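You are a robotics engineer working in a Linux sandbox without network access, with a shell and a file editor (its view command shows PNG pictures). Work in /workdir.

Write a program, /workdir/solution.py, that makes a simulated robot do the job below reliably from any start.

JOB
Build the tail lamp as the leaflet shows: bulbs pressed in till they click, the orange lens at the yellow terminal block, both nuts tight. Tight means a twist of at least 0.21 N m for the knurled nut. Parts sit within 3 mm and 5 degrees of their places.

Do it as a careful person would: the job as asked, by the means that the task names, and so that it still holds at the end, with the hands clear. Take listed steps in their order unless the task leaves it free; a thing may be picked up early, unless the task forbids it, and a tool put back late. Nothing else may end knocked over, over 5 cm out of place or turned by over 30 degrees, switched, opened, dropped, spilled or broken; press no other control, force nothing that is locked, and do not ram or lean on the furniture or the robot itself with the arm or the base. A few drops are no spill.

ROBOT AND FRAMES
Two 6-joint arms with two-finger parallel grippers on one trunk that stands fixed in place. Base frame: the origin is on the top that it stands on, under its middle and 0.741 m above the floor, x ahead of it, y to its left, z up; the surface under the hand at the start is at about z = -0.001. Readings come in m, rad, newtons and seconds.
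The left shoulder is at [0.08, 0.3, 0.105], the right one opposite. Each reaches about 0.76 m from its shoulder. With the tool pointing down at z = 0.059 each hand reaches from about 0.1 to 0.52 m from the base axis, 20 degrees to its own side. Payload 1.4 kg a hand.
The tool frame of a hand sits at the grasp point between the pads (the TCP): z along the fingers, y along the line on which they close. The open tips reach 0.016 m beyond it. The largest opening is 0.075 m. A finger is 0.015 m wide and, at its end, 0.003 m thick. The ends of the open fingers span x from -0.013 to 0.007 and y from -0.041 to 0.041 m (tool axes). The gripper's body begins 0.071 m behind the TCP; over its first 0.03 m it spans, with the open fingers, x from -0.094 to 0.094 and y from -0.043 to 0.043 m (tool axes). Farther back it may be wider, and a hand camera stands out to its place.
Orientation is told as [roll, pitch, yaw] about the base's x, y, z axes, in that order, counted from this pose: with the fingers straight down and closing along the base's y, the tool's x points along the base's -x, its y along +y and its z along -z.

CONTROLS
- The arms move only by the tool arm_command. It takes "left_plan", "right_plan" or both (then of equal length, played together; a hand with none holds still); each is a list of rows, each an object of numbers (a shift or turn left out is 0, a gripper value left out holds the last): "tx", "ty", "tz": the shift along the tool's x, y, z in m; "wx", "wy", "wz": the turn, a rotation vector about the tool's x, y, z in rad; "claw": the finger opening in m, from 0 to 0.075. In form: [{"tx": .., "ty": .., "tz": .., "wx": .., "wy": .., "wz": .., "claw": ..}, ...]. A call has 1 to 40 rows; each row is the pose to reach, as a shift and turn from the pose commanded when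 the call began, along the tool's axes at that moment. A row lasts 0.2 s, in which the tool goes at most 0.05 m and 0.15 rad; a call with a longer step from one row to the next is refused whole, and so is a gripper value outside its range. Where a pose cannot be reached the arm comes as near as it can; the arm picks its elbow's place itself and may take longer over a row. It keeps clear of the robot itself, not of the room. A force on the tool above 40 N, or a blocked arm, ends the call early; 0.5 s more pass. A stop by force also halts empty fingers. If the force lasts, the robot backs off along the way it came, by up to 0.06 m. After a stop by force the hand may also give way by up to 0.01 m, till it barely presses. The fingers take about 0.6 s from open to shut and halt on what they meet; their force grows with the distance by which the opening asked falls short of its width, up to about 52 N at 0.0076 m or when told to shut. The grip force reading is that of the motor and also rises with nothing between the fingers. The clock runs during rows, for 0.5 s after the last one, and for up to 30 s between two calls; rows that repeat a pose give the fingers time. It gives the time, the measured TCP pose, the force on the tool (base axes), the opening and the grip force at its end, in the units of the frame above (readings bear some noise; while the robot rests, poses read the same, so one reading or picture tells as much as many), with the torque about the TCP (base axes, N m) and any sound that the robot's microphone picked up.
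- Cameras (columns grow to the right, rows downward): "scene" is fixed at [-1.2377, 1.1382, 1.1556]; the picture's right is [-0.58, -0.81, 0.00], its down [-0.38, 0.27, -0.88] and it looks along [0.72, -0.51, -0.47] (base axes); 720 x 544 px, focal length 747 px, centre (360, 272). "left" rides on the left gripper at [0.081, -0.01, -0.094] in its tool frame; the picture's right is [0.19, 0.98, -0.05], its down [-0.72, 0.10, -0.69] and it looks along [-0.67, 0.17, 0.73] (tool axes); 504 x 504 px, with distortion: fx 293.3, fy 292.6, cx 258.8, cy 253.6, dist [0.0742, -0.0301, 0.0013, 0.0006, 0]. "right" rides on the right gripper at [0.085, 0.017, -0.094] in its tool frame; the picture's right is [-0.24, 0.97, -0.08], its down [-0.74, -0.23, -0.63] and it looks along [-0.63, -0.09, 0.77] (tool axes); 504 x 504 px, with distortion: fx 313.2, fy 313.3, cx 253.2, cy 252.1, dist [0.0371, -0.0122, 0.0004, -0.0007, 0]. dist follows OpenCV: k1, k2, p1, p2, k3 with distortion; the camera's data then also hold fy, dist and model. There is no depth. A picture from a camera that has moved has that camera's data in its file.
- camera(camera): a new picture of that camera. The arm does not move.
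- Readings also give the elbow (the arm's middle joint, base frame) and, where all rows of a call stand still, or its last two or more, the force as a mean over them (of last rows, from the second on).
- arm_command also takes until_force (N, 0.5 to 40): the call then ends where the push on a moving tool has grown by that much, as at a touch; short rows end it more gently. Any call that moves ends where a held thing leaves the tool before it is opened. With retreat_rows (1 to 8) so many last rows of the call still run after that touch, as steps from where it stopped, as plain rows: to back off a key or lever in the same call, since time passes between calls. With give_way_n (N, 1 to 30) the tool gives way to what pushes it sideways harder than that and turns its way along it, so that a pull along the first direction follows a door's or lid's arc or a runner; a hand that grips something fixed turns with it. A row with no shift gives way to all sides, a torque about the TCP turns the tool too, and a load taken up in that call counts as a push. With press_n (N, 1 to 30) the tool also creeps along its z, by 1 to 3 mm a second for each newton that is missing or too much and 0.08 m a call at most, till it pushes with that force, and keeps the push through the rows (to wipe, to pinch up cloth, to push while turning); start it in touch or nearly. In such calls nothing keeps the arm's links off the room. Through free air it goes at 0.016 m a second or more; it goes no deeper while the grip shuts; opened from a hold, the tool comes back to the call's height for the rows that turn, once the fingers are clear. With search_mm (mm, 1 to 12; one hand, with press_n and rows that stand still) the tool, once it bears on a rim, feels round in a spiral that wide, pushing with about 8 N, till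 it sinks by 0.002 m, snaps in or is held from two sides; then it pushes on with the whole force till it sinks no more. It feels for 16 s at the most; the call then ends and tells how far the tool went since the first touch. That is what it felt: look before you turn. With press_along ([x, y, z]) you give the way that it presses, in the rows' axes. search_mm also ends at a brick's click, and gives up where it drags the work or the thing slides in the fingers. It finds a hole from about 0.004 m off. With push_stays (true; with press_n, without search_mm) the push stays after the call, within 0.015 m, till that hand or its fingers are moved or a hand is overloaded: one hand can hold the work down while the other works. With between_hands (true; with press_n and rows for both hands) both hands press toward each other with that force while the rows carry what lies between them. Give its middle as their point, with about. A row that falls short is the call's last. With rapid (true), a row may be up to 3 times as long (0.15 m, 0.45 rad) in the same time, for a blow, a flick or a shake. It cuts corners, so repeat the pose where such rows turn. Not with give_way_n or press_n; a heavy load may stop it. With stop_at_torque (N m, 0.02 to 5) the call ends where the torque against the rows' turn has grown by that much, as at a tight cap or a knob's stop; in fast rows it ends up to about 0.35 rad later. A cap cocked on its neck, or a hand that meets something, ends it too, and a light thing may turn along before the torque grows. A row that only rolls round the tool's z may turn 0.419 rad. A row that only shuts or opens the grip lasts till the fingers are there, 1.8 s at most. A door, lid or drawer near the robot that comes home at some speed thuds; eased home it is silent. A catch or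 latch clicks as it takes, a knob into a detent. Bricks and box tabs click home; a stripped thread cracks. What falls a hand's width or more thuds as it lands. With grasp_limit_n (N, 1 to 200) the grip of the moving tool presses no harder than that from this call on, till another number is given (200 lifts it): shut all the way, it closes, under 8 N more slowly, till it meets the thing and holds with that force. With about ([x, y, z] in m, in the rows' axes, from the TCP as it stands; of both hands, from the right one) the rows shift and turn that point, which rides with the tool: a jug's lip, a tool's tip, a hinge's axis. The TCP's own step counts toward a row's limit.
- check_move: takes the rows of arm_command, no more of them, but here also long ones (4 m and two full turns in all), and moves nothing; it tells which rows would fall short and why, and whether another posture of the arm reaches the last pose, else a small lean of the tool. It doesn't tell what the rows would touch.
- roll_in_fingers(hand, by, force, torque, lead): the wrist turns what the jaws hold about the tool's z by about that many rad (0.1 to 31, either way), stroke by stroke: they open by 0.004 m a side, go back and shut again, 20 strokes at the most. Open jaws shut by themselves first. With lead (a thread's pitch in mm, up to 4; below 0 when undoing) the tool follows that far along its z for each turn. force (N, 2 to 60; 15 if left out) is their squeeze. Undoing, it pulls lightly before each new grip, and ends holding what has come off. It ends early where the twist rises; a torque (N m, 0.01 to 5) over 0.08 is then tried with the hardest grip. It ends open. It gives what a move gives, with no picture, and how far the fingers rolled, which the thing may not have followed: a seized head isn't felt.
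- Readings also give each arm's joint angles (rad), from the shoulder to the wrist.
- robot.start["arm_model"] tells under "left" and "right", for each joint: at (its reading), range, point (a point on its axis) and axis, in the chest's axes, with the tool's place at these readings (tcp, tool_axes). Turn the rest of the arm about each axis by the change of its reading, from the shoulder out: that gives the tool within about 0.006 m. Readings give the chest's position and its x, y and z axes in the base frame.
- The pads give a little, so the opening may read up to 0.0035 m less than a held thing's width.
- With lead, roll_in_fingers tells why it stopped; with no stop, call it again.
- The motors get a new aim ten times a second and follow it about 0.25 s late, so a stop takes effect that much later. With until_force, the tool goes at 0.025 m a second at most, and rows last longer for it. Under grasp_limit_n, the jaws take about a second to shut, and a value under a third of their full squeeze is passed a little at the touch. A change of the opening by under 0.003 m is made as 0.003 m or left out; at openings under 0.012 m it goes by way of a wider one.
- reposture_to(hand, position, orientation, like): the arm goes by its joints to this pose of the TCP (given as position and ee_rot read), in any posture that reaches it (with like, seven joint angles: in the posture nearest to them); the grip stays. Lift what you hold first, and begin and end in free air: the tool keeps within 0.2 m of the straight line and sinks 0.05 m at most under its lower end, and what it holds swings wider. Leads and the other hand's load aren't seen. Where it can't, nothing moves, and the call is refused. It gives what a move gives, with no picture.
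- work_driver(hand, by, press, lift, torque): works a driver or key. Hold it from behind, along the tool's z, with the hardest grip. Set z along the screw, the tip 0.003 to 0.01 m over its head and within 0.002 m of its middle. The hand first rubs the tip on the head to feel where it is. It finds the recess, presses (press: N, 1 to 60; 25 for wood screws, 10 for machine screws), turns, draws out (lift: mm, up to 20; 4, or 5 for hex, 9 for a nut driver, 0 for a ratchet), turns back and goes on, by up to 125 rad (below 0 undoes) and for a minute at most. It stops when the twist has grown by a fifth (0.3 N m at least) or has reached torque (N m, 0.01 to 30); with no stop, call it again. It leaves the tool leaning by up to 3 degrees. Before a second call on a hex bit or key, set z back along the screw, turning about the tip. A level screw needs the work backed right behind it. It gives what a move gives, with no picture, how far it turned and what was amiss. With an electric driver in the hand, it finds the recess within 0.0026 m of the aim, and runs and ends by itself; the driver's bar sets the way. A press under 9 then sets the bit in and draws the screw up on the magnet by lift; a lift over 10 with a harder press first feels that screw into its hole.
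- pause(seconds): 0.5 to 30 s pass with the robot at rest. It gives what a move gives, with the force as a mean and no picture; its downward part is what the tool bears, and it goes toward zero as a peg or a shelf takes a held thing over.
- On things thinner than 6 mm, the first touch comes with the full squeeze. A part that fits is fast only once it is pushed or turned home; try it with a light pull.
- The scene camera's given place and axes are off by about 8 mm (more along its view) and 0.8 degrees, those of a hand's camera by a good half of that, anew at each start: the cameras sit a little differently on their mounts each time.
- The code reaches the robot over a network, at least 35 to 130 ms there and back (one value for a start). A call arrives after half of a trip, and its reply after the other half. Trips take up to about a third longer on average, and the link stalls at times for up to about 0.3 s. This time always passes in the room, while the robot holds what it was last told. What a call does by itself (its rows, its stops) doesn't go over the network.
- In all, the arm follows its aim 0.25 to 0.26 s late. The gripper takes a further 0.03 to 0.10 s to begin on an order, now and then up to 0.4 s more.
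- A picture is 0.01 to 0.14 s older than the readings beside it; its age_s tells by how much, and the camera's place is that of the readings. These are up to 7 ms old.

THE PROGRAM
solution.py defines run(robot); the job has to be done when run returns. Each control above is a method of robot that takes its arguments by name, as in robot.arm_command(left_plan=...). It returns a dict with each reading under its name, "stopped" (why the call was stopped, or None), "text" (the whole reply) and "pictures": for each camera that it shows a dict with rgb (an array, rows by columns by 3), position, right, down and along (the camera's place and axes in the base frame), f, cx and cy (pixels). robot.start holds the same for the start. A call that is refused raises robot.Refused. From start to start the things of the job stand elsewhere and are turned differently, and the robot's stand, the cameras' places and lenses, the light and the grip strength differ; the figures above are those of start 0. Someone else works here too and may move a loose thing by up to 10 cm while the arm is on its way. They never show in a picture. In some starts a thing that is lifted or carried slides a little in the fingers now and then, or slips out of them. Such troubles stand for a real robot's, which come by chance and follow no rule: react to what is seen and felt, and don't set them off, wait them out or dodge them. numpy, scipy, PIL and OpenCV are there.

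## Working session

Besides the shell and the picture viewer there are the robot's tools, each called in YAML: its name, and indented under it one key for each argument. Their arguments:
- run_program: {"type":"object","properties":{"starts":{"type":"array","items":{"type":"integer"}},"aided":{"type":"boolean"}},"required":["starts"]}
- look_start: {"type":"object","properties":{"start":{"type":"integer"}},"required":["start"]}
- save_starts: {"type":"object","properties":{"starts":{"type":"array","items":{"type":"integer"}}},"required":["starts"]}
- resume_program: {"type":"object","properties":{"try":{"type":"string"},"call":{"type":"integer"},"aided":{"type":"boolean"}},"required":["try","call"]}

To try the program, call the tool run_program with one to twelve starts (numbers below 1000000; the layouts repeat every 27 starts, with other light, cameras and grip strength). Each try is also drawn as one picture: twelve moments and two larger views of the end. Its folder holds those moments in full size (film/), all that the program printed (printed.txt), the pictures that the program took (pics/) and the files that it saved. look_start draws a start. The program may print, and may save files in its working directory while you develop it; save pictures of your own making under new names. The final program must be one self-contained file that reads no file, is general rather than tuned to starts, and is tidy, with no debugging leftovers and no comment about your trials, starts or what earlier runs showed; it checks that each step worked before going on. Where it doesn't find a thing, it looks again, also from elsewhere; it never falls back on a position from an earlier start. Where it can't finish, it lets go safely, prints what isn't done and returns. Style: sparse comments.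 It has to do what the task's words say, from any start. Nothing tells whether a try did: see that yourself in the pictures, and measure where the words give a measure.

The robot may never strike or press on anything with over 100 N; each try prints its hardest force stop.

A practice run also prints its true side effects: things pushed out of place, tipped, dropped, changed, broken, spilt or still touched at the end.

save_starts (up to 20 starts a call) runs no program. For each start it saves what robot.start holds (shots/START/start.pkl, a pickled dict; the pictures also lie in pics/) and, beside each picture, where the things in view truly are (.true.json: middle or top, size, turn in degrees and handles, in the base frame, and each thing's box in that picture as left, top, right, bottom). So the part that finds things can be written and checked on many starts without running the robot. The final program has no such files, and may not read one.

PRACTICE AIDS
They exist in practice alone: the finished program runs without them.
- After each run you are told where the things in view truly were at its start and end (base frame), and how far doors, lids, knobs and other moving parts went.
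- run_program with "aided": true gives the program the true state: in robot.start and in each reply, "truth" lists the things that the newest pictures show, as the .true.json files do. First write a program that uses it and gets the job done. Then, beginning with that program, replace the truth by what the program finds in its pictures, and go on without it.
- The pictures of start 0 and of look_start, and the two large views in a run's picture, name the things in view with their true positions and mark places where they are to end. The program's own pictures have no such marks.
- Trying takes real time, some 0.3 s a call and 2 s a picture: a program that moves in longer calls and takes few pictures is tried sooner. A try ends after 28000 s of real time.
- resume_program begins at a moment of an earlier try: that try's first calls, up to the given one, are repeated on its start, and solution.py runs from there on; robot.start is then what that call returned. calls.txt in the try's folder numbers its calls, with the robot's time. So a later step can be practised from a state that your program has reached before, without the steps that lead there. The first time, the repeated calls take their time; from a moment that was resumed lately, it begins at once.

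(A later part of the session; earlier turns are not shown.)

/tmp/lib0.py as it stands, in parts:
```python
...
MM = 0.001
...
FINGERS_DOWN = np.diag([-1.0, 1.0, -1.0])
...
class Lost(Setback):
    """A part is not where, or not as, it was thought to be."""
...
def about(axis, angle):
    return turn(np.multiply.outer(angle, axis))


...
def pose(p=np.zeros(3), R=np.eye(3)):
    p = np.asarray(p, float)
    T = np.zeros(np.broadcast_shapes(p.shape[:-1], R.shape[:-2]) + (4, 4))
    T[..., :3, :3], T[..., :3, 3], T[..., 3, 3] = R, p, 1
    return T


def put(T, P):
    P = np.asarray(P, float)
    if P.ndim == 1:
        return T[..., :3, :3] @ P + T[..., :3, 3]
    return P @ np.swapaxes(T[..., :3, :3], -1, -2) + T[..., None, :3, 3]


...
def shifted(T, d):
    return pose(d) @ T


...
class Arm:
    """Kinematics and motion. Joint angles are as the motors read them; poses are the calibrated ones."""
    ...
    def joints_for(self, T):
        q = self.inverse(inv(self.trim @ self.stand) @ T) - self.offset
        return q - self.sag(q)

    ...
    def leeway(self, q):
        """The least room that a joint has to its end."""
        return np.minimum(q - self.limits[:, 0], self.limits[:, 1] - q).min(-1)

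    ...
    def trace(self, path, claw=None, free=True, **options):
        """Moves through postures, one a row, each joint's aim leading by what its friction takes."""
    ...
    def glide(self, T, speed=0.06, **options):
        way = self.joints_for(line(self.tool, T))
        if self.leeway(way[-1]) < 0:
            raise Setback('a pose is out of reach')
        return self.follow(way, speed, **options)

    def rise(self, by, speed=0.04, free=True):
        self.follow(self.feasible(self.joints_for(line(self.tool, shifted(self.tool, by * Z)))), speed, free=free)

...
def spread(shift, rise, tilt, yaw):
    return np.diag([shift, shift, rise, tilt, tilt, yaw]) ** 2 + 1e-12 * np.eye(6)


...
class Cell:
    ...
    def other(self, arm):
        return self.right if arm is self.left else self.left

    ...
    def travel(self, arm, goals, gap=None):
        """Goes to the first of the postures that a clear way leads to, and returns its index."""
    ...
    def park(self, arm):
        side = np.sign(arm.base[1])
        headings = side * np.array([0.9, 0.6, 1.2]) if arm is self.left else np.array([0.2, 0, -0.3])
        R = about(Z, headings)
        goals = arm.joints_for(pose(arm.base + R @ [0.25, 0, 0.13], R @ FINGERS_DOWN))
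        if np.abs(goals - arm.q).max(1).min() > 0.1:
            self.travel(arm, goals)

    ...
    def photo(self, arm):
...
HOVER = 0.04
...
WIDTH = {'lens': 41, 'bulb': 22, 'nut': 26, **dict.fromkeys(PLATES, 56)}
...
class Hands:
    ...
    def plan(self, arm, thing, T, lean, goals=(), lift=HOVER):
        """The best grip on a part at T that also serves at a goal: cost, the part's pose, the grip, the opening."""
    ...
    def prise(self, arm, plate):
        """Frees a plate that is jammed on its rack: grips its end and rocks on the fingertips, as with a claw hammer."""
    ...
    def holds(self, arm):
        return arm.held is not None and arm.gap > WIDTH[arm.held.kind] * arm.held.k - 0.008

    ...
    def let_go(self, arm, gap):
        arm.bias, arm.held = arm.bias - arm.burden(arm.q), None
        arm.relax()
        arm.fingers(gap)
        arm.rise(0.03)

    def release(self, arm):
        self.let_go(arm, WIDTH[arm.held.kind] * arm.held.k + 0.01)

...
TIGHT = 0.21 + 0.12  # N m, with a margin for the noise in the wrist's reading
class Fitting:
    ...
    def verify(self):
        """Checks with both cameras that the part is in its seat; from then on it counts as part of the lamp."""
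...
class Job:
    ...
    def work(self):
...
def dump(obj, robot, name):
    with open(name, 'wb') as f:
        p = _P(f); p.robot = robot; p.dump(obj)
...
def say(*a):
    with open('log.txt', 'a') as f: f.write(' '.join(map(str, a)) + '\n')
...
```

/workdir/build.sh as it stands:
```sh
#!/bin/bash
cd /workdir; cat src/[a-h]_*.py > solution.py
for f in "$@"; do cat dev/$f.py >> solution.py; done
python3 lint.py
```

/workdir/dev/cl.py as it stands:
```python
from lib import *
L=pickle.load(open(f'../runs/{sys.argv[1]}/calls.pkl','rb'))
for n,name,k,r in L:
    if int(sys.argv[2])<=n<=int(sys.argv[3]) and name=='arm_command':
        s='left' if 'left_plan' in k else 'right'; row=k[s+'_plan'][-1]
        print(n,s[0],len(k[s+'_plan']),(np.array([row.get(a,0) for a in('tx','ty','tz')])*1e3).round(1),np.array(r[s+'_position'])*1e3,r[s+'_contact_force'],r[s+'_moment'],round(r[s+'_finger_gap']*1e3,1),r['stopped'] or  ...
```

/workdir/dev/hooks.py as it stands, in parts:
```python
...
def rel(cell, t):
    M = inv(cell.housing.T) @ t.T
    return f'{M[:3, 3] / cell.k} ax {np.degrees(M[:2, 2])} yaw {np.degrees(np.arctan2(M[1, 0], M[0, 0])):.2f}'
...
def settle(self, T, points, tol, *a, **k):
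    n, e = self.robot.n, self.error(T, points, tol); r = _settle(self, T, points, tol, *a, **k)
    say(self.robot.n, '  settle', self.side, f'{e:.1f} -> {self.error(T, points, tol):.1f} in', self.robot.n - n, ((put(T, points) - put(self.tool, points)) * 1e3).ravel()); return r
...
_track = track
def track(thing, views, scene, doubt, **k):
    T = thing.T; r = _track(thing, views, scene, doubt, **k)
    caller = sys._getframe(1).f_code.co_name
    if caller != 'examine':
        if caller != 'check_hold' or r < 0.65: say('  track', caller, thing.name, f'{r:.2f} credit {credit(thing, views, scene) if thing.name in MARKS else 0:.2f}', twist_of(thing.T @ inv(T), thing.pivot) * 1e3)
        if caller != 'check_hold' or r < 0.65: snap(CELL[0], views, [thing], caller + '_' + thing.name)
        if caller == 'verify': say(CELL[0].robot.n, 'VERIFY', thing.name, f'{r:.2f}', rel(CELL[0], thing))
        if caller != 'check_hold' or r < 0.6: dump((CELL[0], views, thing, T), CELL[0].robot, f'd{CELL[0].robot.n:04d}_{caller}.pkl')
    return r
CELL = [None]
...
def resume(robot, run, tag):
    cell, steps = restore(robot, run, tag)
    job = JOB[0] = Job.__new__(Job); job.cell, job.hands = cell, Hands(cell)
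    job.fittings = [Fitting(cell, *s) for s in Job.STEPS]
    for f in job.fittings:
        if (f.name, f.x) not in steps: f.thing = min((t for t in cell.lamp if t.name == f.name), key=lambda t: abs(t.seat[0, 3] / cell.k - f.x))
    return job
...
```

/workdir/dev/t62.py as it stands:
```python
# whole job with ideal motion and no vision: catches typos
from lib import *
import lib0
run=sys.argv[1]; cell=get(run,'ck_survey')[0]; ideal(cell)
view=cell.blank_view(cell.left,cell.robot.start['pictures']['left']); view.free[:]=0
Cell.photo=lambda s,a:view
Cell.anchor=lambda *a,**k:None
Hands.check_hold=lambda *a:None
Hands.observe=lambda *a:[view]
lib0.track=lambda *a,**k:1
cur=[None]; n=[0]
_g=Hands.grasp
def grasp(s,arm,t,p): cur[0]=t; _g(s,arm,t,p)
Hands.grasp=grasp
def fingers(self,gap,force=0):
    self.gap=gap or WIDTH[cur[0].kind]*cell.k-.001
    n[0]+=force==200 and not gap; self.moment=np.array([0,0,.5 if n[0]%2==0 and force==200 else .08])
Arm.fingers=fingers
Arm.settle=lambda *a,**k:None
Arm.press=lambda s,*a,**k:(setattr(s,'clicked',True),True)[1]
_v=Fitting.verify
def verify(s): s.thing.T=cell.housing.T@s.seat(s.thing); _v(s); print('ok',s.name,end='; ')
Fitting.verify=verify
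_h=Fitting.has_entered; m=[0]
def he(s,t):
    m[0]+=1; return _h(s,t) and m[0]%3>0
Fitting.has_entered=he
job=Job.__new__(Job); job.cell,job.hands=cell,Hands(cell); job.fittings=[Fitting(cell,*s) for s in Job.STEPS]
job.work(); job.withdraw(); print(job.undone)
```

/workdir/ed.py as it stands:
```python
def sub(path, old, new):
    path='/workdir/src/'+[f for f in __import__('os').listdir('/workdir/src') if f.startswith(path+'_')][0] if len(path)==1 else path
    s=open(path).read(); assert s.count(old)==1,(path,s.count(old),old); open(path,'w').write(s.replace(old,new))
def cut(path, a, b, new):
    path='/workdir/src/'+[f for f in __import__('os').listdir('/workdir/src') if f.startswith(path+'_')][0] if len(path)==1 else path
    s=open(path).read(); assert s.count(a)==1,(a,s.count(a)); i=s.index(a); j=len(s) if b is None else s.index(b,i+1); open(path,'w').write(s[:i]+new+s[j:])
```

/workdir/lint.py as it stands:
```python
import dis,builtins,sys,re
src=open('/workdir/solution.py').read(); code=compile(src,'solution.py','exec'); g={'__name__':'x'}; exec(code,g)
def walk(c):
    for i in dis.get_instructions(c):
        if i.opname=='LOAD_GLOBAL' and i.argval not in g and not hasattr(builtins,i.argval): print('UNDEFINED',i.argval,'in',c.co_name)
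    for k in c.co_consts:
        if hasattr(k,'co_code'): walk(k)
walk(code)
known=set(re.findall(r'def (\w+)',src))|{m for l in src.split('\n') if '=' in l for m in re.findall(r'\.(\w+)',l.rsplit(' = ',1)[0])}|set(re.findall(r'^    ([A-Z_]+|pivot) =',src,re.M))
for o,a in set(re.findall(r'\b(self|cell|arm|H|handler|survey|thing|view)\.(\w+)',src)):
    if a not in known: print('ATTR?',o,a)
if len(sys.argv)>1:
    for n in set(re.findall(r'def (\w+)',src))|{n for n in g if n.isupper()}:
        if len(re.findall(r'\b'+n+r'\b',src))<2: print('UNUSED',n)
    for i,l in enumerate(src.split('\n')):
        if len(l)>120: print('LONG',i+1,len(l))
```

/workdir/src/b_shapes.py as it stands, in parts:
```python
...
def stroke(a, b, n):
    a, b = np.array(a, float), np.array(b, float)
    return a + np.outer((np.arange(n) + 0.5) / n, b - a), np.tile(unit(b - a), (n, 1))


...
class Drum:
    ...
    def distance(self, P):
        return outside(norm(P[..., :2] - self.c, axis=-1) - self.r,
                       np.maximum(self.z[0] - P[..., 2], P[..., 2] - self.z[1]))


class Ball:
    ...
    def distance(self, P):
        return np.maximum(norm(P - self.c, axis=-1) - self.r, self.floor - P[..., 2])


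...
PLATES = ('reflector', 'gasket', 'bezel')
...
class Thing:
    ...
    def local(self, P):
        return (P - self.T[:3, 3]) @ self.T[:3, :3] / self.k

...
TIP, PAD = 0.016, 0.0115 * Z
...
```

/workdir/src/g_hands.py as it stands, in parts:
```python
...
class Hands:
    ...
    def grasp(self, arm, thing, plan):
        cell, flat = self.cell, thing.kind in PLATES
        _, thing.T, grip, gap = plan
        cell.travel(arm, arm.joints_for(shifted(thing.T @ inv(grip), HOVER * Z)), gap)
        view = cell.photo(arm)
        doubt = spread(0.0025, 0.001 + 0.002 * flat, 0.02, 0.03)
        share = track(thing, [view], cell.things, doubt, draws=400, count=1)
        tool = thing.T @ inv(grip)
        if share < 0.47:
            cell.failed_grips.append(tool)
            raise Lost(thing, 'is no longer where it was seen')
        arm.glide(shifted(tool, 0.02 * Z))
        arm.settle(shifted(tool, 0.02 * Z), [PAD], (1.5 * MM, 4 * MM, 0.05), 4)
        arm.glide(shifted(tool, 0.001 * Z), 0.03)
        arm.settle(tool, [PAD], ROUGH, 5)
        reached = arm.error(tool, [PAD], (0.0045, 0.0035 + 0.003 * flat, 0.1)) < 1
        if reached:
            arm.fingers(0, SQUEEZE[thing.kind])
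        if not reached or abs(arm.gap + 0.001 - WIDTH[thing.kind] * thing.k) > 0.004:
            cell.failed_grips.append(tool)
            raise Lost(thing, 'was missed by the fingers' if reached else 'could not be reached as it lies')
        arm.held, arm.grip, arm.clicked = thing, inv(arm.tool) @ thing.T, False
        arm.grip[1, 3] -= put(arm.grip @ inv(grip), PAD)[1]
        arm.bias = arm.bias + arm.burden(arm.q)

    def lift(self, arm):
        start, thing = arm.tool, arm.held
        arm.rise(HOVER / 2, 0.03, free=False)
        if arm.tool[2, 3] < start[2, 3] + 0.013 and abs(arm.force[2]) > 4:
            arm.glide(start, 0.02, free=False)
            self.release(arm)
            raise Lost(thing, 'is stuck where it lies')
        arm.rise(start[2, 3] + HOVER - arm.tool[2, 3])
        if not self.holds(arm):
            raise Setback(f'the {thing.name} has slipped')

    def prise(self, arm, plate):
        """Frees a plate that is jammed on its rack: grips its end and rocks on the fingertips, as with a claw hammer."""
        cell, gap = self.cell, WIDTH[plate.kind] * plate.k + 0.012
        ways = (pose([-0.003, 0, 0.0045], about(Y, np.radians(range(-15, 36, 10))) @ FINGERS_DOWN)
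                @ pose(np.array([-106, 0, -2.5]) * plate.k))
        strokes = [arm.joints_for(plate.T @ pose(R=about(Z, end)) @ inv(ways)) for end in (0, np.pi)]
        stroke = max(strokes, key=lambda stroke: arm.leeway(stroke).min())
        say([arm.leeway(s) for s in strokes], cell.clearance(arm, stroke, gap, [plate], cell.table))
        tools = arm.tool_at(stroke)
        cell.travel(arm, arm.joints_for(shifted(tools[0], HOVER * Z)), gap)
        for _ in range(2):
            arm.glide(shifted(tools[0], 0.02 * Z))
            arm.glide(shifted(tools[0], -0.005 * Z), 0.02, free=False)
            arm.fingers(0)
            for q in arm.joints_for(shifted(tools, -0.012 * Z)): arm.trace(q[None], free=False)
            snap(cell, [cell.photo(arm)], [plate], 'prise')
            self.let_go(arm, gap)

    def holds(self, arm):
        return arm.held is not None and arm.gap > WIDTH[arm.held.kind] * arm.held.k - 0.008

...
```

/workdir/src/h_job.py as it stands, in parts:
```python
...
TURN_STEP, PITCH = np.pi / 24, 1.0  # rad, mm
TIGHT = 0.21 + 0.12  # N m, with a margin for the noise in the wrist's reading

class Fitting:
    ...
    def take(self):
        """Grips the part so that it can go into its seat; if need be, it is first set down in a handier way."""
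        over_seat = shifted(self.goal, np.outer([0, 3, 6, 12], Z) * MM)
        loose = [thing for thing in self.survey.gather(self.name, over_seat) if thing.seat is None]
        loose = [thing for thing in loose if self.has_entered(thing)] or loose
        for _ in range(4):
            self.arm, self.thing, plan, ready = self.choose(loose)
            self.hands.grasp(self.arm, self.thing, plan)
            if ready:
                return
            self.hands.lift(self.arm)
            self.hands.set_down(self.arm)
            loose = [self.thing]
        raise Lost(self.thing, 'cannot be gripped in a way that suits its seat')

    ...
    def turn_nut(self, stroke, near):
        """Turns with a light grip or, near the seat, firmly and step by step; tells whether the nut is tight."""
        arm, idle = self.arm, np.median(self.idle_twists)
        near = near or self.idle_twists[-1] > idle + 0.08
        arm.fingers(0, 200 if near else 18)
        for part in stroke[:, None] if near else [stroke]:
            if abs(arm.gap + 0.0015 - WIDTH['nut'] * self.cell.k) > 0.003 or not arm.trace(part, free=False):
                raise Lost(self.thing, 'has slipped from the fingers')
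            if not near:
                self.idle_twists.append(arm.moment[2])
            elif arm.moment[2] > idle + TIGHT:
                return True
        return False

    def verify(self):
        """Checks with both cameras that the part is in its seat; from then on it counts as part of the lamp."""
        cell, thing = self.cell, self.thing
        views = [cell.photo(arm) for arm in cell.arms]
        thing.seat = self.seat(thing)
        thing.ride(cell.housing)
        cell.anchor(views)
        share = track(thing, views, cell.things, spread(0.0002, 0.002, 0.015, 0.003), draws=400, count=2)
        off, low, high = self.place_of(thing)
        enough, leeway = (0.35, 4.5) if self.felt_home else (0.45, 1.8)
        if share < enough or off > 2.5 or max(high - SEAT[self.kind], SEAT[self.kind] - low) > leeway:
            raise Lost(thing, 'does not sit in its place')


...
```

resume_program:
  try: "045_start188"
  call: 602

```text
start 188: the program ran to its end; ended at 830 s after 45 calls; force stops 0; side effects: tl bezel is still touched; picture: runs/046_start188/film.png
truly, at the start (base frame, m): lamp housing middle [0.272, 0.146, 0.027], turned -93.0 degrees; reflector plate middle [0.237, -0.29, 0.012], turned -93.0 degrees; cork gasket middle [0.325, -0.293, 0.013], turned 90.0 degrees; lamp bezel middle [0.407, -0.3, 0.012], turned 87.0 degrees; orange lens middle [0.375, 0.154, 0.014], turned -170.0 degrees; red lens middle [0.458, 0.22, 0.014], turned 37.0 degrees; white lens middle [0.359, 0.067, 0.014], turned -75.0 degrees; push-in bulb middle [0.331, 0.32, 0.018], turned -71.0 degrees; push-in bulb middle [0.411, 0.271, 0.01], turned 90.0 degrees; knurled nut middle [0.333, 0.375, 0.008], turned -42.0 degrees; knurled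 nut middle [0.432, 0.386, 0.008], turned 51.0 degrees; plate board middle [0.317, -0.295, 0.002], turned -93.0 degrees; lamp board middle [0.347, 0.21, 0.001], turned -93.0 degrees; tail lamp leaflet middle [0.623, -0.039, 0.125], turned -92.0 degrees
truly, at the end (base frame, m): lamp housing middle [0.272, 0.146, 0.027], turned -93.0 degrees; cork gasket middle [0.279, 0.145, 0.031], turned 87.0 degrees; lamp bezel middle [0.403, -0.293, 0.049], turned 88.0 degrees; orange lens middle [0.282, 0.199, 0.042], turned 175.0 degrees; red lens middle [0.279, 0.145, 0.042], turned -14.0 degrees; white lens middle [0.276, 0.09, 0.042], turned -107.0 degrees; push-in bulb middle [0.283, 0.2, 0.03], turned -67.0 degrees; push-in bulb middle [0.277, 0.091, 0.03], turned 52.0 degrees; knurled nut middle [0.333, 0.375, 0.008], turned -42.0 degrees; knurled nut middle [0.432, 0.386, 0.008], turned 51.0 degrees; plate board middle [0.316, -0.294, 0.002], turned -94.0 degrees; lamp board middle [0.347, 0.209, 0.001], turned -93.0 degrees; tail lamp leaflet middle [0.623, -0.039, 0.125], turned -92.0 degrees
```

```bash
cd /workdir; cat runs/046_start188/log.txt | cut -c1-150; cd dev; python3 cl.py 046_start188 603 650 | cut -c1-120
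```

```text
[array([0.43, 0.51, 0.57, 0.62, 0.55, 0.46]), array([0.38, 0.48, 0.56, 0.63, 0.68, 0.72])] [0.01 0.01 0.01 0.01 0.01 0.01]
636 GRASP right bezel [ 409.47 -298.58   14.14] [-0.01  0.    1.  ] cost 4.4 tilt -20.0 gap 70
  track grasp bezel 0.87 credit 0.72 [ -2.33   6.55   1.05 -22.32  10.05  19.3 ]
641   settle right 0.7 -> 0.7 in 0 [ 0.8   0.69 -0.45]
642   settle right 0.9 -> 0.9 in 0 [ 0.51  0.3  -0.87]
645 LIFT bezel 18.5 [2.3, 0.1, -3.3] [-0.07, -0.06, 0.0]
604 l 23 [ 367.4  120.4 -133.6] [219.9 493.6 128.1] [-0.8, -3.0, -1.3] [0.0, -0.02, -0.04] 50.3  
607 r 37 [ 328.9 -284.3 -179.2] [ 403.8 -404.4   54.3] [-2.7, 1.7, 0.4] [-0.01, 0.01, 0.06] 67.0  
608 r 4 [-3.1 -0.8 24.7] [ 404.5 -403.2   33.8] [0.5, -0.1, 2.0] [0.04, 0.04, 0.06] 67.0  
609 r 8 [-8.6  0.2 23.1] [ 404.2 -403.7   15.4] [-0.1, -1.5, 5.5] [-0.03, 0.19, 0.08] 67.0  
610 r 2 [0. 0. 0.] [ 403.7 -404.3   15.5] [2.5, -2.0, 6.6] [-0.06, 0.2, 0.06] 54.4  
611 r 1 [0.1 0.2 7.9] [ 403.9 -403.3   15. ] [2.4, -3.6, 11.8] [-0.21, 0.22, 0.03] 54.4  
612 r 4 [ 1.1  2.5 -8.6] [ 404.1 -403.1   15.1] [5.1, -4.8, 6.4] [0.34, 0.48, 0.1] 54.4  
613 r 5 [0.  0.3 0.2] [ 404.4 -402.3   14.9] [3.1, -3.9, 7.8] [0.38, 0.44, -0.01] 54.4  
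614 r 5 [ 0.   0.5 -0. ] [ 404.8 -401.2   16.6] [3.8, -1.9, 9.7] [0.38, 0.64, -0.09] 54.4  
615 r 5 [ 2.7 -2.2  7.5] [ 405.2 -400.1   16.8] [5.6, -0.8, 12.9] [0.61, 1.09, -0.3] 54.4  
616 r 5 [ 0.1  0.3 -0.4] [ 405.5 -398.8   17.5] [4.0, 1.4, 13.1] [0.6, 0.93, -0.49] 54.4  
620 r 3 [ -9.5   2.1 -18.5] [ 405.2 -399.2   18.5] [-1.1, 0.9, 2.4] [-0.14, 0.3, -0.09] 54.0  
621 r 2 [0. 0. 0.] [ 406.1 -399.1   18.7] [-0.4, 0.1, 0.1] [-0.01, 0.01, 0.0] 66.2  
622 r 6 [-21.7   4.5 -30.4] [ 406.7 -399.4   47.7] [1.1, 0.1, -1.7] [-0.05, -0.05, 0.03] 66.2  
623 r 12 [ 8.  -4.4 20.4] [ 404.1 -403.6   35.5] [-2.8, 1.9, 0.0] [-0.03, 0.01, 0.0] 66.2  
624 r 9 [-6.9 -1.1 28.7] [ 404.7 -403.7   15.7] [2.1, -1.0, 5.0] [-0.06, 0.21, 0.05] 66.2  
625 r 2 [0. 0. 0.] [ 403.2 -402.8   15.4] [-1.7, 0.7, 4.2] [-0.24, 0.0, -0.05] 54.4  
626 r 1 [-2.4 -0.3  7.3] [ 403.3 -403.3   15. ] [1.9, -1.5, 8.1] [-0.25, 0.22, 0.03] 54.4  
627 r 4 [ 3.   2.9 -8.3] [ 403.7 -402.4   15. ] [3.3, -3.5, 7.3] [0.32, 0.42, 0.23] 54.4  
628 r 5 [0.  0.3 0.2] [ 404.1 -401.9   15.2] [3.6, -4.5, 7.8] [0.71, 0.66, 0.08] 54.4  
629 r 5 [ 0.   0.5 -0. ] [ 404.2 -400.8   16.2] [3.8, -1.8, 9.7] [0.48, 0.63, -0.1] 54.4  
630 r 5 [ 2.7 -2.3  7.5] [ 404.7 -399.1   16.9] [1.7, 1.0, 10.5] [0.36, 0.32, -0.16] 54.4  
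631 r 5 [ 0.1  0.3 -0.4] [ 405.1 -396.1   17.4] [-0.8, 2.7, 12.0] [0.38, 0.3, -0.21] 54.0  
634 r 3 [ -7.    1.4 -20.3] [ 405.3 -395.3   18.5] [0.1, 1.4, 0.8] [-0.13, 0.08, -0.05] 54.0  
635 r 2 [0. 0. 0.] [ 407.3 -395.3   18.7] [-0.1, -1.5, -0.1] [0.05, 0.08, 0.03] 66.2  
636 r 6 [-19.3   6.  -31.8] [ 408.1 -394.2   48.1] [0.6, -0.7, -1.5] [-0.01, 0.0, -0.03] 66.2  
638 r 37 [ 50.3 -15.1 -42.9] [ 401.9 -326.6   60.5] [-2.2, 1.6, 0.1] [-0.09, 0.01, -0.01] 70.3  
641 r 4 [ 1.2  5.1 22.8] [ 398.3 -320.    44.5] [0.6, -0.7, 2.5] [0.02, 0.04, 0.04] 70.3  
642 r 6 [ 5.3 -1.7 18.1] [ 398.4 -320.5   24.9] [0.6, 0.2, 1.9] [-0.02, 0.06, -0.05] 70.3  
643 r 2 [0. 0. 0.] [ 398.7 -319.9   24. ] [1.9, -0.2, 1.6] [0.0, 0.08, 0.01] 54.0  
644 r 6 [-11.   -2.4 -30.4] [ 397.8 -319.8   42.5] [2.3, 0.1, -3.3] [-0.07, -0.06, 0.0] 54.0  
645 r 5 [ -3.1   1.9 -20.1] [ 397.1 -320.8   61. ] [-0.2, 0.8, -3.3] [-0.01, -0.03, -0.06] 54.0  
```

```bash
cd /workdir && python3 - <<'E'
from ed import *
cut('g',"    def grasp(","        arm.settle(shifted(tool, 0.02",'''    def approach(self, arm, thing, grip, gap):
        """Takes the open hand over the part, finds it afresh, and returns the hand's pose for the grip."""
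        cell = self.cell
        cell.travel(arm, arm.joints_for(shifted(thing.T @ inv(grip), HOVER * Z)), gap)
        doubt = spread(0.0025, 0.003 if thing.kind in PLATES else 0.001, 0.02, 0.03)
        share = track(thing, [cell.photo(arm)], cell.things, doubt, draws=400, count=1)
        tool = thing.T @ inv(grip)
        if share < 0.47:
            cell.failed_grips.append(tool)
            raise Lost(thing, 'is no longer where it was seen')
        return tool

    def grasp(self, arm, thing, plan):
        cell, flat = self.cell, thing.kind in PLATES
        _, thing.T, grip, gap = plan
        tool = self.approach(arm, thing, grip, gap)
        arm.glide(shifted(tool, 0.02 * Z))
''')
cut('g',"    def prise(","    def holds(",'''    def prise(self, arm, plate):
        """Frees a plate that is jammed on its rack: grips its end and rocks on the fingertips, like a claw hammer."""
        gap = WIDTH[plate.kind] * plate.k + 0.012
        ways = pose([-0.003, 0, 0.0045], about(Y, np.radians(range(-15, 36, 10))) @ FINGERS_DOWN)
        ways = ways @ pose(np.array([-106, 0, -2.5]) * plate.k)
        ends = plate.T @ pose(R=about(Z, [0, np.pi]))
        plate.T = max(ends, key=lambda T: arm.leeway(arm.joints_for(T @ inv(ways))).min())
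        for _ in range(3):
            tool = self.approach(arm, plate, ways[0], gap)
            arm.glide(shifted(tool, 0.02 * Z))
            arm.glide(shifted(tool, -0.005 * Z), 0.02, free=False)
            arm.fingers(0)
            for tool in plate.T @ inv(ways):
                arm.trace(arm.joints_for(shifted(tool, -0.014 * Z))[None], free=False)
            self.let_go(arm, gap)

''')
sub('g',"""            self.release(arm)
            raise Lost(thing, 'is stuck where it lies')""","""            self.release(arm)
            if thing.kind in PLATES and self.cell.housing.distance(thing.pivot) > 0.1:
                self.prise(arm, thing)
            raise Lost(thing, 'was stuck where it lay')""")
E
sed -i 's/track(thing, views, scene, doubt, \*\*k):/track(thing, views, scene, doubt, **k):/; s/caller = sys._getframe(1).f_code.co_name/caller = sys._getframe(1).f_code.co_name.replace("approach", "grasp")/' dev/hooks.py
cat > dev/r_x.py <<'E'
def run(robot):
    try:
        job = resume(robot, '045', 602); cell = job.cell; L, R = cell.arms; H = job.hands
        job.fittings = job.fittings[:9]
        job.work()
    except Exception: say('EXC', traceback.format_exc())
    pickle.dump(CELL[0].robot.log, open('calls.pkl', 'wb'))
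E
./build.sh dbg hooks r_x; cd dev; python3 t62.py 039_start179
```

```text
ok reflector; ok bulb; ok bulb; ok bulb; ok gasket; ok orange lens; ok red lens; ok white lens; ok bezel; ok nut; ok nut; []
```

resume_program:
  try: "045_start188"
  call: 602

```text
start 188: the program ran to its end; ended at 925 s after 118 calls; force stops 0; side effects: the hand isn't clear of tl bezel; picture: runs/047_start188/film.png
truly, at the start (base frame, m): lamp housing middle [0.272, 0.146, 0.027], turned -93.0 degrees; reflector plate middle [0.237, -0.29, 0.012], turned -93.0 degrees; cork gasket middle [0.325, -0.293, 0.013], turned 90.0 degrees; lamp bezel middle [0.407, -0.3, 0.012], turned 87.0 degrees; orange lens middle [0.375, 0.154, 0.014], turned -170.0 degrees; red lens middle [0.458, 0.22, 0.014], turned 37.0 degrees; white lens middle [0.359, 0.067, 0.014], turned -75.0 degrees; push-in bulb middle [0.331, 0.32, 0.018], turned -71.0 degrees; push-in bulb middle [0.411, 0.271, 0.01], turned 90.0 degrees; knurled nut middle [0.333, 0.375, 0.008], turned -42.0 degrees; knurled nut middle [0.432, 0.386, 0.008], turned 51.0 degrees; plate board middle [0.317, -0.295, 0.002], turned -93.0 degrees; lamp board middle [0.347, 0.21, 0.001], turned -93.0 degrees; tail lamp leaflet middle [0.623, -0.039, 0.125], turned -92.0 degrees
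truly, at the end (base frame, m): lamp housing middle [0.272, 0.146, 0.027], turned -93.0 degrees; reflector plate middle [0.281, 0.146, 0.026], turned -93.0 degrees; cork gasket middle [0.279, 0.145, 0.031], turned 87.0 degrees; lamp bezel middle [0.279, 0.145, 0.038], turned 87.0 degrees; orange lens middle [0.282, 0.199, 0.042], turned 175.0 degrees; red lens middle [0.279, 0.145, 0.042], turned -14.0 degrees; white lens middle [0.276, 0.09, 0.042], turned -107.0 degrees; knurled nut middle [0.333, 0.375, 0.008], turned -42.0 degrees; knurled nut middle [0.432, 0.386, 0.008], turned 51.0 degrees; lamp board middle [0.347, 0.209, 0.001], turned -93.0 degrees; tail lamp leaflet middle [0.623, -0.039, 0.125], turned -92.0 degrees; plate board middle [0.318, -0.297, 0.002], turned -93.0 degrees; roof sign middle [0.225, 0.093, -0.359], turned -93.0 degrees
```

```bash
cd /workdir; grep -v "settle\|CHECKP\|observe" runs/047_start188/log.txt | cut -c1-130; cd dev; python3 cl.py 047_start188 620 668 | cut -c1-120 | awk '$3==5 || $3==4' | cut -d']' -f2- ; cd ..; for s in 187 189 190 191 199 204; do echo -n "$s: "; grep observe runs/045_start$s/log.txt | awk '{print $3}' | uniq -c | tr -s ' \n' ' '; echo; done; grep -h "TURN.*True" runs/045_*/log.txt | cut -c1-150
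```

```text
602 STEP bezel 0 cpu 0
604 GRASP right bezel [ 409.47 -298.58   14.14] [-0.01  0.    1.  ] cost 4.3 tilt -20.0 gap 70
  track grasp bezel 0.90 credit 0.94 [-0.08  0.5   0.55 -5.82 10.02  1.21]
  track grasp bezel 0.77 credit 0.70 [-1.05 -0.53  0.29 12.    4.65 -0.47]
  track grasp bezel 0.80 credit 0.76 [ 0.31 -0.21  0.21 -1.08 12.67  1.1 ]
  track grasp bezel 0.78 credit 0.75 [  0.59   4.29   0.51 -11.64  18.21   5.8 ]
670 LIFT bezel 9.4 [-0.2, 0.1, -8.0] [-0.15, -0.43, -0.02]
670 PRINT Setback: the bezel was stuck where it lay.
673 STEP bezel 0 cpu 1
681 SEARCH bezel [array([ 411.09, -284.75,   14.6 ])] [0.79 0.78 0.78] cpu 7
681 GRASP right bezel [ 411.09 -284.75   14.6 ] [0.01 0.02 1.  ] cost 4.3 tilt -20.0 gap 70
  track grasp bezel 0.89 credit 0.58 [ 0.24  0.52  0.97 -4.58 -8.1  -0.47]
693 LIFT bezel 17.3 [-1.8, 0.7, -3.5] [-0.04, -0.07, -0.01]
  track verify bezel 0.85 credit 0.84 [-0.03 -0.1   0.05 -0.07  1.29  0.23]
720 VERIFY bezel 0.85 [ 0.13 -0.01 38.1 ] ax [-0.02  0.07] yaw -179.98
 [ 405.2 -403.1   35.2] [1.0, 0.7, 1.6] [0.01, 0.05, -0.03] 67.3  
 [ 406.1 -404.    14.8] [3.5, -3.0, 7.0] [0.31, 0.18, 0.09] 54.4  
 [ 406.4 -403.3   14.9] [4.0, -3.2, 7.5] [0.45, 0.56, 0.04] 54.4  
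 [ 406.6 -402.    16.2] [2.8, -1.7, 9.0] [0.49, 0.44, -0.03] 54.4  
 [ 407.  -401.    16.7] [1.4, 0.2, 13.7] [0.47, -0.02, 0.0] 54.4  
 [ 407.5 -399.7   17.3] [-1.7, 0.5, 11.3] [0.56, 0.44, -0.35] 54.4  
 [ 405.1 -404.2   35.7] [0.6, 0.3, 0.6] [0.09, 0.02, 0.0] 66.2  
 [ 406.3 -404.6   14.8] [1.5, -2.7, 5.5] [0.28, 0.08, 0.18] 54.4  
 [ 406.5 -404.    14.4] [0.7, -3.7, 6.7] [0.58, 0.06, 0.16] 54.4  
 [ 407.  -403.    15.8] [1.4, -3.1, 8.4] [0.48, 0.23, 0.03] 54.4  
 [ 407.9 -401.5   16.7] [-2.9, 1.3, 10.9] [0.31, -0.25, 0.15] 54.4  
 [ 407.9 -399.7   17.4] [-2.1, 1.5, 9.5] [0.38, -0.13, 0.16] 54.4  
 [ 406.7 -400.4   37.2] [-0.5, -0.7, 1.9] [0.04, 0.0, 0.02] 66.2  
 [ 407.2 -400.9   15.8] [3.7, -2.6, 5.7] [0.19, 0.17, 0.09] 54.4  
 [ 407.3 -398.8   15.6] [0.3, -1.8, 5.5] [0.37, -0.21, 0.11] 54.4  
 [ 407.9 -396.3   16.9] [3.0, -1.5, 6.4] [0.36, -0.15, 0.05] 54.4  
 [ 408.5 -394.8   17.2] [-0.8, 0.5, 11.2] [0.25, -0.45, 0.13] 54.4  
 [ 408.7 -393.4   18. ] [-1.0, 2.6, 10.5] [0.28, -0.23, 0.14] 54.4  
187:  3 reflector 3 bulb 3 gasket 8 orange 2 red 2 white 9 bezel 6 nut 
189:  3 reflector 3 bulb 3 gasket 10 orange 4 red 8 white 2 bezel 8 nut 
190:  5 reflector 5 bulb 3 gasket 4 orange 18 red 2 white 2 bezel 8 nut 
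191:  5 reflector 14 bulb 2 gasket 6 orange 4 red 6 white 11 bezel 6 nut 
199:  3 reflector 7 bulb 3 gasket 2 orange 8 red 4 white 5 bezel 10 nut 
204:  5 reflector 4 bulb 3 gasket 4 orange 8 red 8 white 3 bezel 20 nut 
683 TURN 43.5 32 True 7 9 2 9 8 11 7 8 10 4 8 14 6 8 9 10 7 8 10 10 8 10 8 3 10 9 17 32 28 49
841 TURN 42.8 31 True 7 15 8 8 11 17 30 28 42
713 TURN 43.6 32 True 9 7 5 3 6 9 7 6 4 8 5 7 11 12 10 9 15 23 28 38 61
906 TURN 42.8 31 True 29 17 22 43
780 TURN 43.2 33 True 10 8 3 2 9 7 4 6 14 9 27 21 31 42
901 TURN 43.3 31 True 31 45
805 TURN 42.8 33 True 5 7 6 8 11 1 -2 5 10 1 9 4 8 10 10 19 35 35 50
977 TURN 43.0 32 True 6 4 5 6 9 10 4 6 3 12 6 6 5 5 7 7 5 12 4 9 11 11 19 22 23 41
712 TURN 43.2 32 True 7 12 19 11 17 30 29 43
883 TURN 43.1 31 True 8 7 7 4 6 10 10 7 9 4 8 17 15 15 25 47
801 TURN 42.9 32 True 7 6 3 6 8 12 8 10 14 30 27 43
1007 TURN 42.8 31 True 8 11 10 6 8 8 6 5 4 10 8 3 5 6 4 16 20 20 32 44
```

```bash
cd /workdir && python3 - <<'E'
from ed import *
sub('h',"TIGHT = 0.21 + 0.12","TIGHT = 0.21 + 0.1")
cut('h',"        arm, idle = self.arm, np.median","    def verify(",'''        arm, idle, twists = self.arm, np.median(self.idle_twists), [0]
        near = near or self.idle_twists[-1] > idle + 0.08
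        arm.fingers(0, 200 if near else 18)
        for part in stroke[:, None] if near else [stroke]:
            if abs(arm.gap + 0.0015 - WIDTH['nut'] * self.cell.k) > 0.003 or not arm.trace(part, free=False):
                raise Lost(self.thing, 'has slipped from the fingers')
            (twists if near else self.idle_twists).append(arm.moment[2])
            if np.mean(twists[-2:]) > idle + TIGHT:
                return True
        return False

''')
E
cat > dev/drop.py <<'E'
DROPS = {}
_follow = Arm.follow
def follow(self, way, speed=0.15, **o):
    if self.held and DROPS.get(self.held.name) and sys._getframe(2).f_code.co_name == 'bring':
        f = DROPS[self.held.name].pop(0)
        _follow(self, way[:max(2, int(len(way) * f))], speed, **o)
        say(self.robot.n, 'DROP', self.held.name, rel(CELL[0], self.held))
        self.fingers(0.075); self.fingers(0)
        return False
    return _follow(self, way, speed, **o)
Arm.follow = follow
E
cat > dev/r_x.py <<'E'
def run(robot):
    try:
        job = resume(robot, '045', 'survey'); cell = job.cell
        DROPS['reflector'] = [0.55, 0.7, 0.8]
        job.fittings = job.fittings[:1]
        job.work()
    except Exception: say('EXC', traceback.format_exc())
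    pickle.dump(CELL[0].robot.log, open('calls.pkl', 'wb'))
E
./build.sh dbg hooks drop r_x; grep "CHECKPOINT survey" runs/045_start199/log.txt
```

```text
CHECKPOINT survey 125
```

resume_program:
  try: "045_start199"
  call: 125

```text
start 199: the program ran to its end; ended at 547 s after 279 calls; force stops 0; side effects: tl board is still touched; picture: runs/048_start199/film.png
truly, at the start (base frame, m): lamp housing middle [0.236, 0.144, 0.026], turned -93.0 degrees; reflector plate middle [0.209, -0.296, 0.014], turned -93.0 degrees; cork gasket middle [0.284, -0.3, 0.015], turned 87.0 degrees; lamp bezel middle [0.371, -0.299, 0.013], turned 91.0 degrees; orange lens middle [0.367, 0.056, 0.014], turned 74.0 degrees; red lens middle [0.444, 0.265, 0.011], turned 5.0 degrees; white lens middle [0.361, 0.165, 0.014], turned 157.0 degrees; push-in bulb middle [0.326, 0.275, 0.01], turned 80.0 degrees; push-in bulb middle [0.451, 0.351, 0.003], turned 3.0 degrees; knurled nut middle [0.325, 0.377, 0.008], turned 63.0 degrees; knurled nut middle [0.388, 0.381, 0.008], turned -50.0 degrees; plate board middle [0.28, -0.299, 0.003], turned -93.0 degrees; lamp board middle [0.307, 0.205, 0.001], turned -93.0 degrees; tail lamp leaflet middle [0.584, -0.054, 0.126], turned -94.0 degrees
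truly, at the end (base frame, m): lamp housing middle [0.236, 0.144, 0.026], turned -93.0 degrees; reflector plate middle [0.279, 0.119, 0.019], turned -93.0 degrees; cork gasket middle [0.284, -0.301, 0.015], turned 87.0 degrees; lamp bezel middle [0.371, -0.299, 0.013], turned 91.0 degrees; orange lens middle [0.367, 0.056, 0.014], turned 74.0 degrees; red lens middle [0.444, 0.265, 0.011], turned 5.0 degrees; white lens middle [0.361, 0.165, 0.014], turned 157.0 degrees; push-in bulb middle [0.262, 0.309, 0.018], turned 98.0 degrees; push-in bulb middle [0.322, 0.276, 0.01], turned 146.0 degrees; push-in bulb middle [0.451, 0.351, 0.003], turned 3.0 degrees; knurled nut middle [0.325, 0.377, 0.008], turned 63.0 degrees; knurled nut middle [0.388, 0.381, 0.008], turned -50.0 degrees; lamp board middle [0.307, 0.205, 0.001], turned -93.0 degrees; tail lamp leaflet middle [0.584, -0.054, 0.126], turned -94.0 degrees; plate board middle [0.28, -0.299, 0.003], turned -93.0 degrees; roof sign middle [0.186, 0.088, -0.358], turned -93.0 degrees
```

```bash
cd /workdir && grep -v "settle\|CHECKP\|STEP" runs/048_start199/log.txt | sed 's/  */ /g' | cut -c1-130 | head -70
```

```text
127 GRASP right reflector [ 205.81 -292.6 15.4 ] [-0.01 -0.01 1. ] cost 4.0 tilt -15.0 gap 68
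 track grasp reflector 0.96 credit 0.99 [ 0.84 -0.93 -0.07 -8.56 6.1 -1.01]
137 LIFT reflector 18.5 [-0.7, -0.3, -3.3] [-0.04, -0.05, 0.0]
141 DROP reflector [274.63 111.48 131.95] ax [-2.54 -0.76] yaw -179.99
142 arm_command {'heard': 'thud'}
143 PRINT Setback: the right arm was stopped on its way.
151 SEARCH reflector [array([ 331. , -112.49, 12.16])] [0.85 0.51 0.4 ] cpu 7
151 GRASP right reflector [ 331. -112.49 12.16] [-0.02 0.13 0.99] cost 3.0 tilt -20.0 gap 68
 track grasp reflector 0.94 credit 0.98 [ 0.4 -0.88 -0.47 0.96 19.81 -3.51]
163 LIFT reflector 18.8 [-0.8, -0.3, -4.2] [0.03, -0.04, -0.02]
167 DROP reflector [90.22 70.12 88.19] ax [-2.98 -1.42] yaw 179.33
169 PRINT Setback: the right arm was stopped on its way.
180 SEARCH reflector [array([301.41, 58.77, 4.22])] [0.78 0.35 0.33] cpu 15
182 GRASP right reflector [301.41 58.77 4.22] [-0.02 0. 1. ] cost 4.0 tilt -15.0 gap 68
 track grasp reflector 0.96 credit 0.99 [ 0.08 -0.46 -0.06 -1.09 13.2 0.4 ]
197 LIFT reflector 19.1 [-0.1, 0.1, -2.9] [-0.04, -0.01, 0.0]
201 DROP reflector [21.01 24.12 84.89] ax [ 0.05 -0.55] yaw 179.54
203 PRINT Setback: the right arm was stopped on its way.
214 SEARCH reflector [array([277.27, 122.6 , 19.26])] [0.84 0.32 0. ] cpu 21
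216 GRASP right reflector [277.27 122.6 19.26] [ 0.59 -0.03 0.81] cost 18.0 tilt -29.0 gap 68
 track grasp reflector 0.94 credit 1.00 [-0.43 -0.06 0.4 -4.81 3.97 -0.78]
229 PRINT Setback: the reflector could not be reached as it lies.
243 SEARCH reflector [array([277.05, 122.73, 19.28])] [0.8 0.79 0.42] cpu 29
245 GRASP right reflector [277.05 122.73 19.28] [ 0.59 -0.03 0.8 ] cost 20.4 tilt -29.0 gap 68
 track grasp reflector 0.93 credit 0.97 [-0.14 0.2 0.04 -2.46 2.08 -0.83]
259 PRINT Setback: the reflector could not be reached as it lies.
273 SEARCH reflector [array([277.05, 122.71, 19.16])] [0.8 0.8 0.27] cpu 36
275 GRASP right reflector [277.05 122.71 19.16] [ 0.59 -0.03 0.8 ] cost 23.6 tilt -29.0 gap 66
 track grasp reflector 0.90 credit 0.81 [-0.27 0.66 -0.04 -1.19 -1.5 -0.24]
289 PRINT Setback: the reflector could not be reached as it lies.
303 SEARCH reflector [array([277.11, 122.63, 19.2 ])] [0.83 0.82 0.48] cpu 42
305 GRASP right reflector [277.11 122.63 19.2 ] [ 0.59 -0.03 0.81] cost 26.5 tilt -33.0 gap 68
 track grasp reflector 0.94 credit 0.98 [-0.17 0.11 0.29 -2.49 6.24 -1.58]
318 PRINT Setback: the reflector could not be reached as it lies.
332 SEARCH reflector [array([275.76, 122.49, 19.86])] [0.79 0.78 0.39] cpu 49
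334 GRASP right reflector [275.76 122.49 19.86] [ 0.62 -0.03 0.79] cost 28.5 tilt -29.0 gap 68
 track grasp reflector 0.93 credit 0.93 [-0.34 -0.02 0.35 -0.57 3.25 0.4 ]
347 PRINT Setback: the reflector could not be reached as it lies.
361 SEARCH reflector [array([275.82, 122.34, 19.8 ])] [0.84 0.42 0.34] cpu 56
363 GRASP right reflector [275.82 122.34 19.8 ] [ 0.62 -0.03 0.79] cost 33.1 tilt -29.0 gap 64
 track grasp reflector 0.93 credit 0.96 [-0.44 0.35 0.14 -1.43 0.68 -0.52]
375 PRINT Setback: the reflector could not be reached as it lies.
389 SEARCH reflector [array([275.79, 122.29, 19.9 ])] [0.8 0.42 0.39] cpu 63
391 GRASP right reflector [275.79 122.29 19.9 ] [ 0.62 -0.03 0.79] cost 35.0 tilt -33.0 gap 68
 track grasp reflector 0.91 credit 0.96 [-0.29 0.1 0.4 -1.82 3.67 -0.74]
404 PRINT Setback: the reflector could not be reached as it lies.
EXC Traceback (most recent call last):
 File "solution.py", line 2255, in run
 job.work()
 ~~~~~~~~^^
 File "solution.py", line 2035, in work
 raise Setback('too many attempts failed')
<run_path>.Setback: too many attempts failed
```

```bash
cd /workdir && python3 - <<'E'
from ed import *
sub('g',"    def holds(",'''    def drag(self, arm, plate, by):
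        """Pulls a plate along the board with the shut fingertips in its middle hole."""
        cell, peg = self.cell, Thing('nut', pose(plate.pivot), plate.k)
        cost, T, grip, _ = self.plan(arm, peg, shifted(peg.T, 0.01 * Z), 20)
        if np.isfinite(cost):
            tool = shifted(T @ inv(grip), plate.pivot - put(T @ inv(grip), TIP * Z))
            cell.park(cell.other(arm))
            cell.travel(arm, arm.joints_for(shifted(tool, HOVER * Z)), 0.003)
            arm.glide(shifted(tool, 0.012 * Z))
            for shift in (-0.006 * Z, by + (cell.board.pivot - plate.pivot) * Z):
                arm.glide(shifted(tool, shift), 0.02, free=False)
            arm.rise(HOVER)

    def holds(''')
sub('h',"""        for _ in range(4):
            self.arm, self.thing""","""        x, y, _ = self.cell.housing.local(loose[0].pivot)
        if self.kind in PLATES and abs(x) < 160 and 25 < abs(y) < 66:
            self.hands.drag(self.cell.left, loose[0], self.cell.housing.T[:3, 1] * (np.sign(y) * 85 - y) * MM)
            raise Lost(loose[0], 'had fallen against the housing')
        for _ in range(4):
            self.arm, self.thing""")
E
grep CHECKP runs/048_start199/log.txt | head -5
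cat > dev/r_x.py <<'E'
def run(robot):
    try:
        job = resume(robot, '048', 206); cell = job.cell
        DROPS['reflector'] = [1.0]; DROPS['bulb'] = [0.5, 0.9]; DROPS['gasket'] = [0.93]
        job.fittings = job.fittings[:2] + job.fittings[4:5]
        job.work()
    except Exception: say('EXC', traceback.format_exc())
    pickle.dump(CELL[0].robot.log, open('calls.pkl', 'wb'))
E
./build.sh dbg hooks drop r_x
```

```text
CHECKPOINT 125 125
CHECKPOINT 143 143
CHECKPOINT 169 169
CHECKPOINT 203 203
CHECKPOINT 232 232
```

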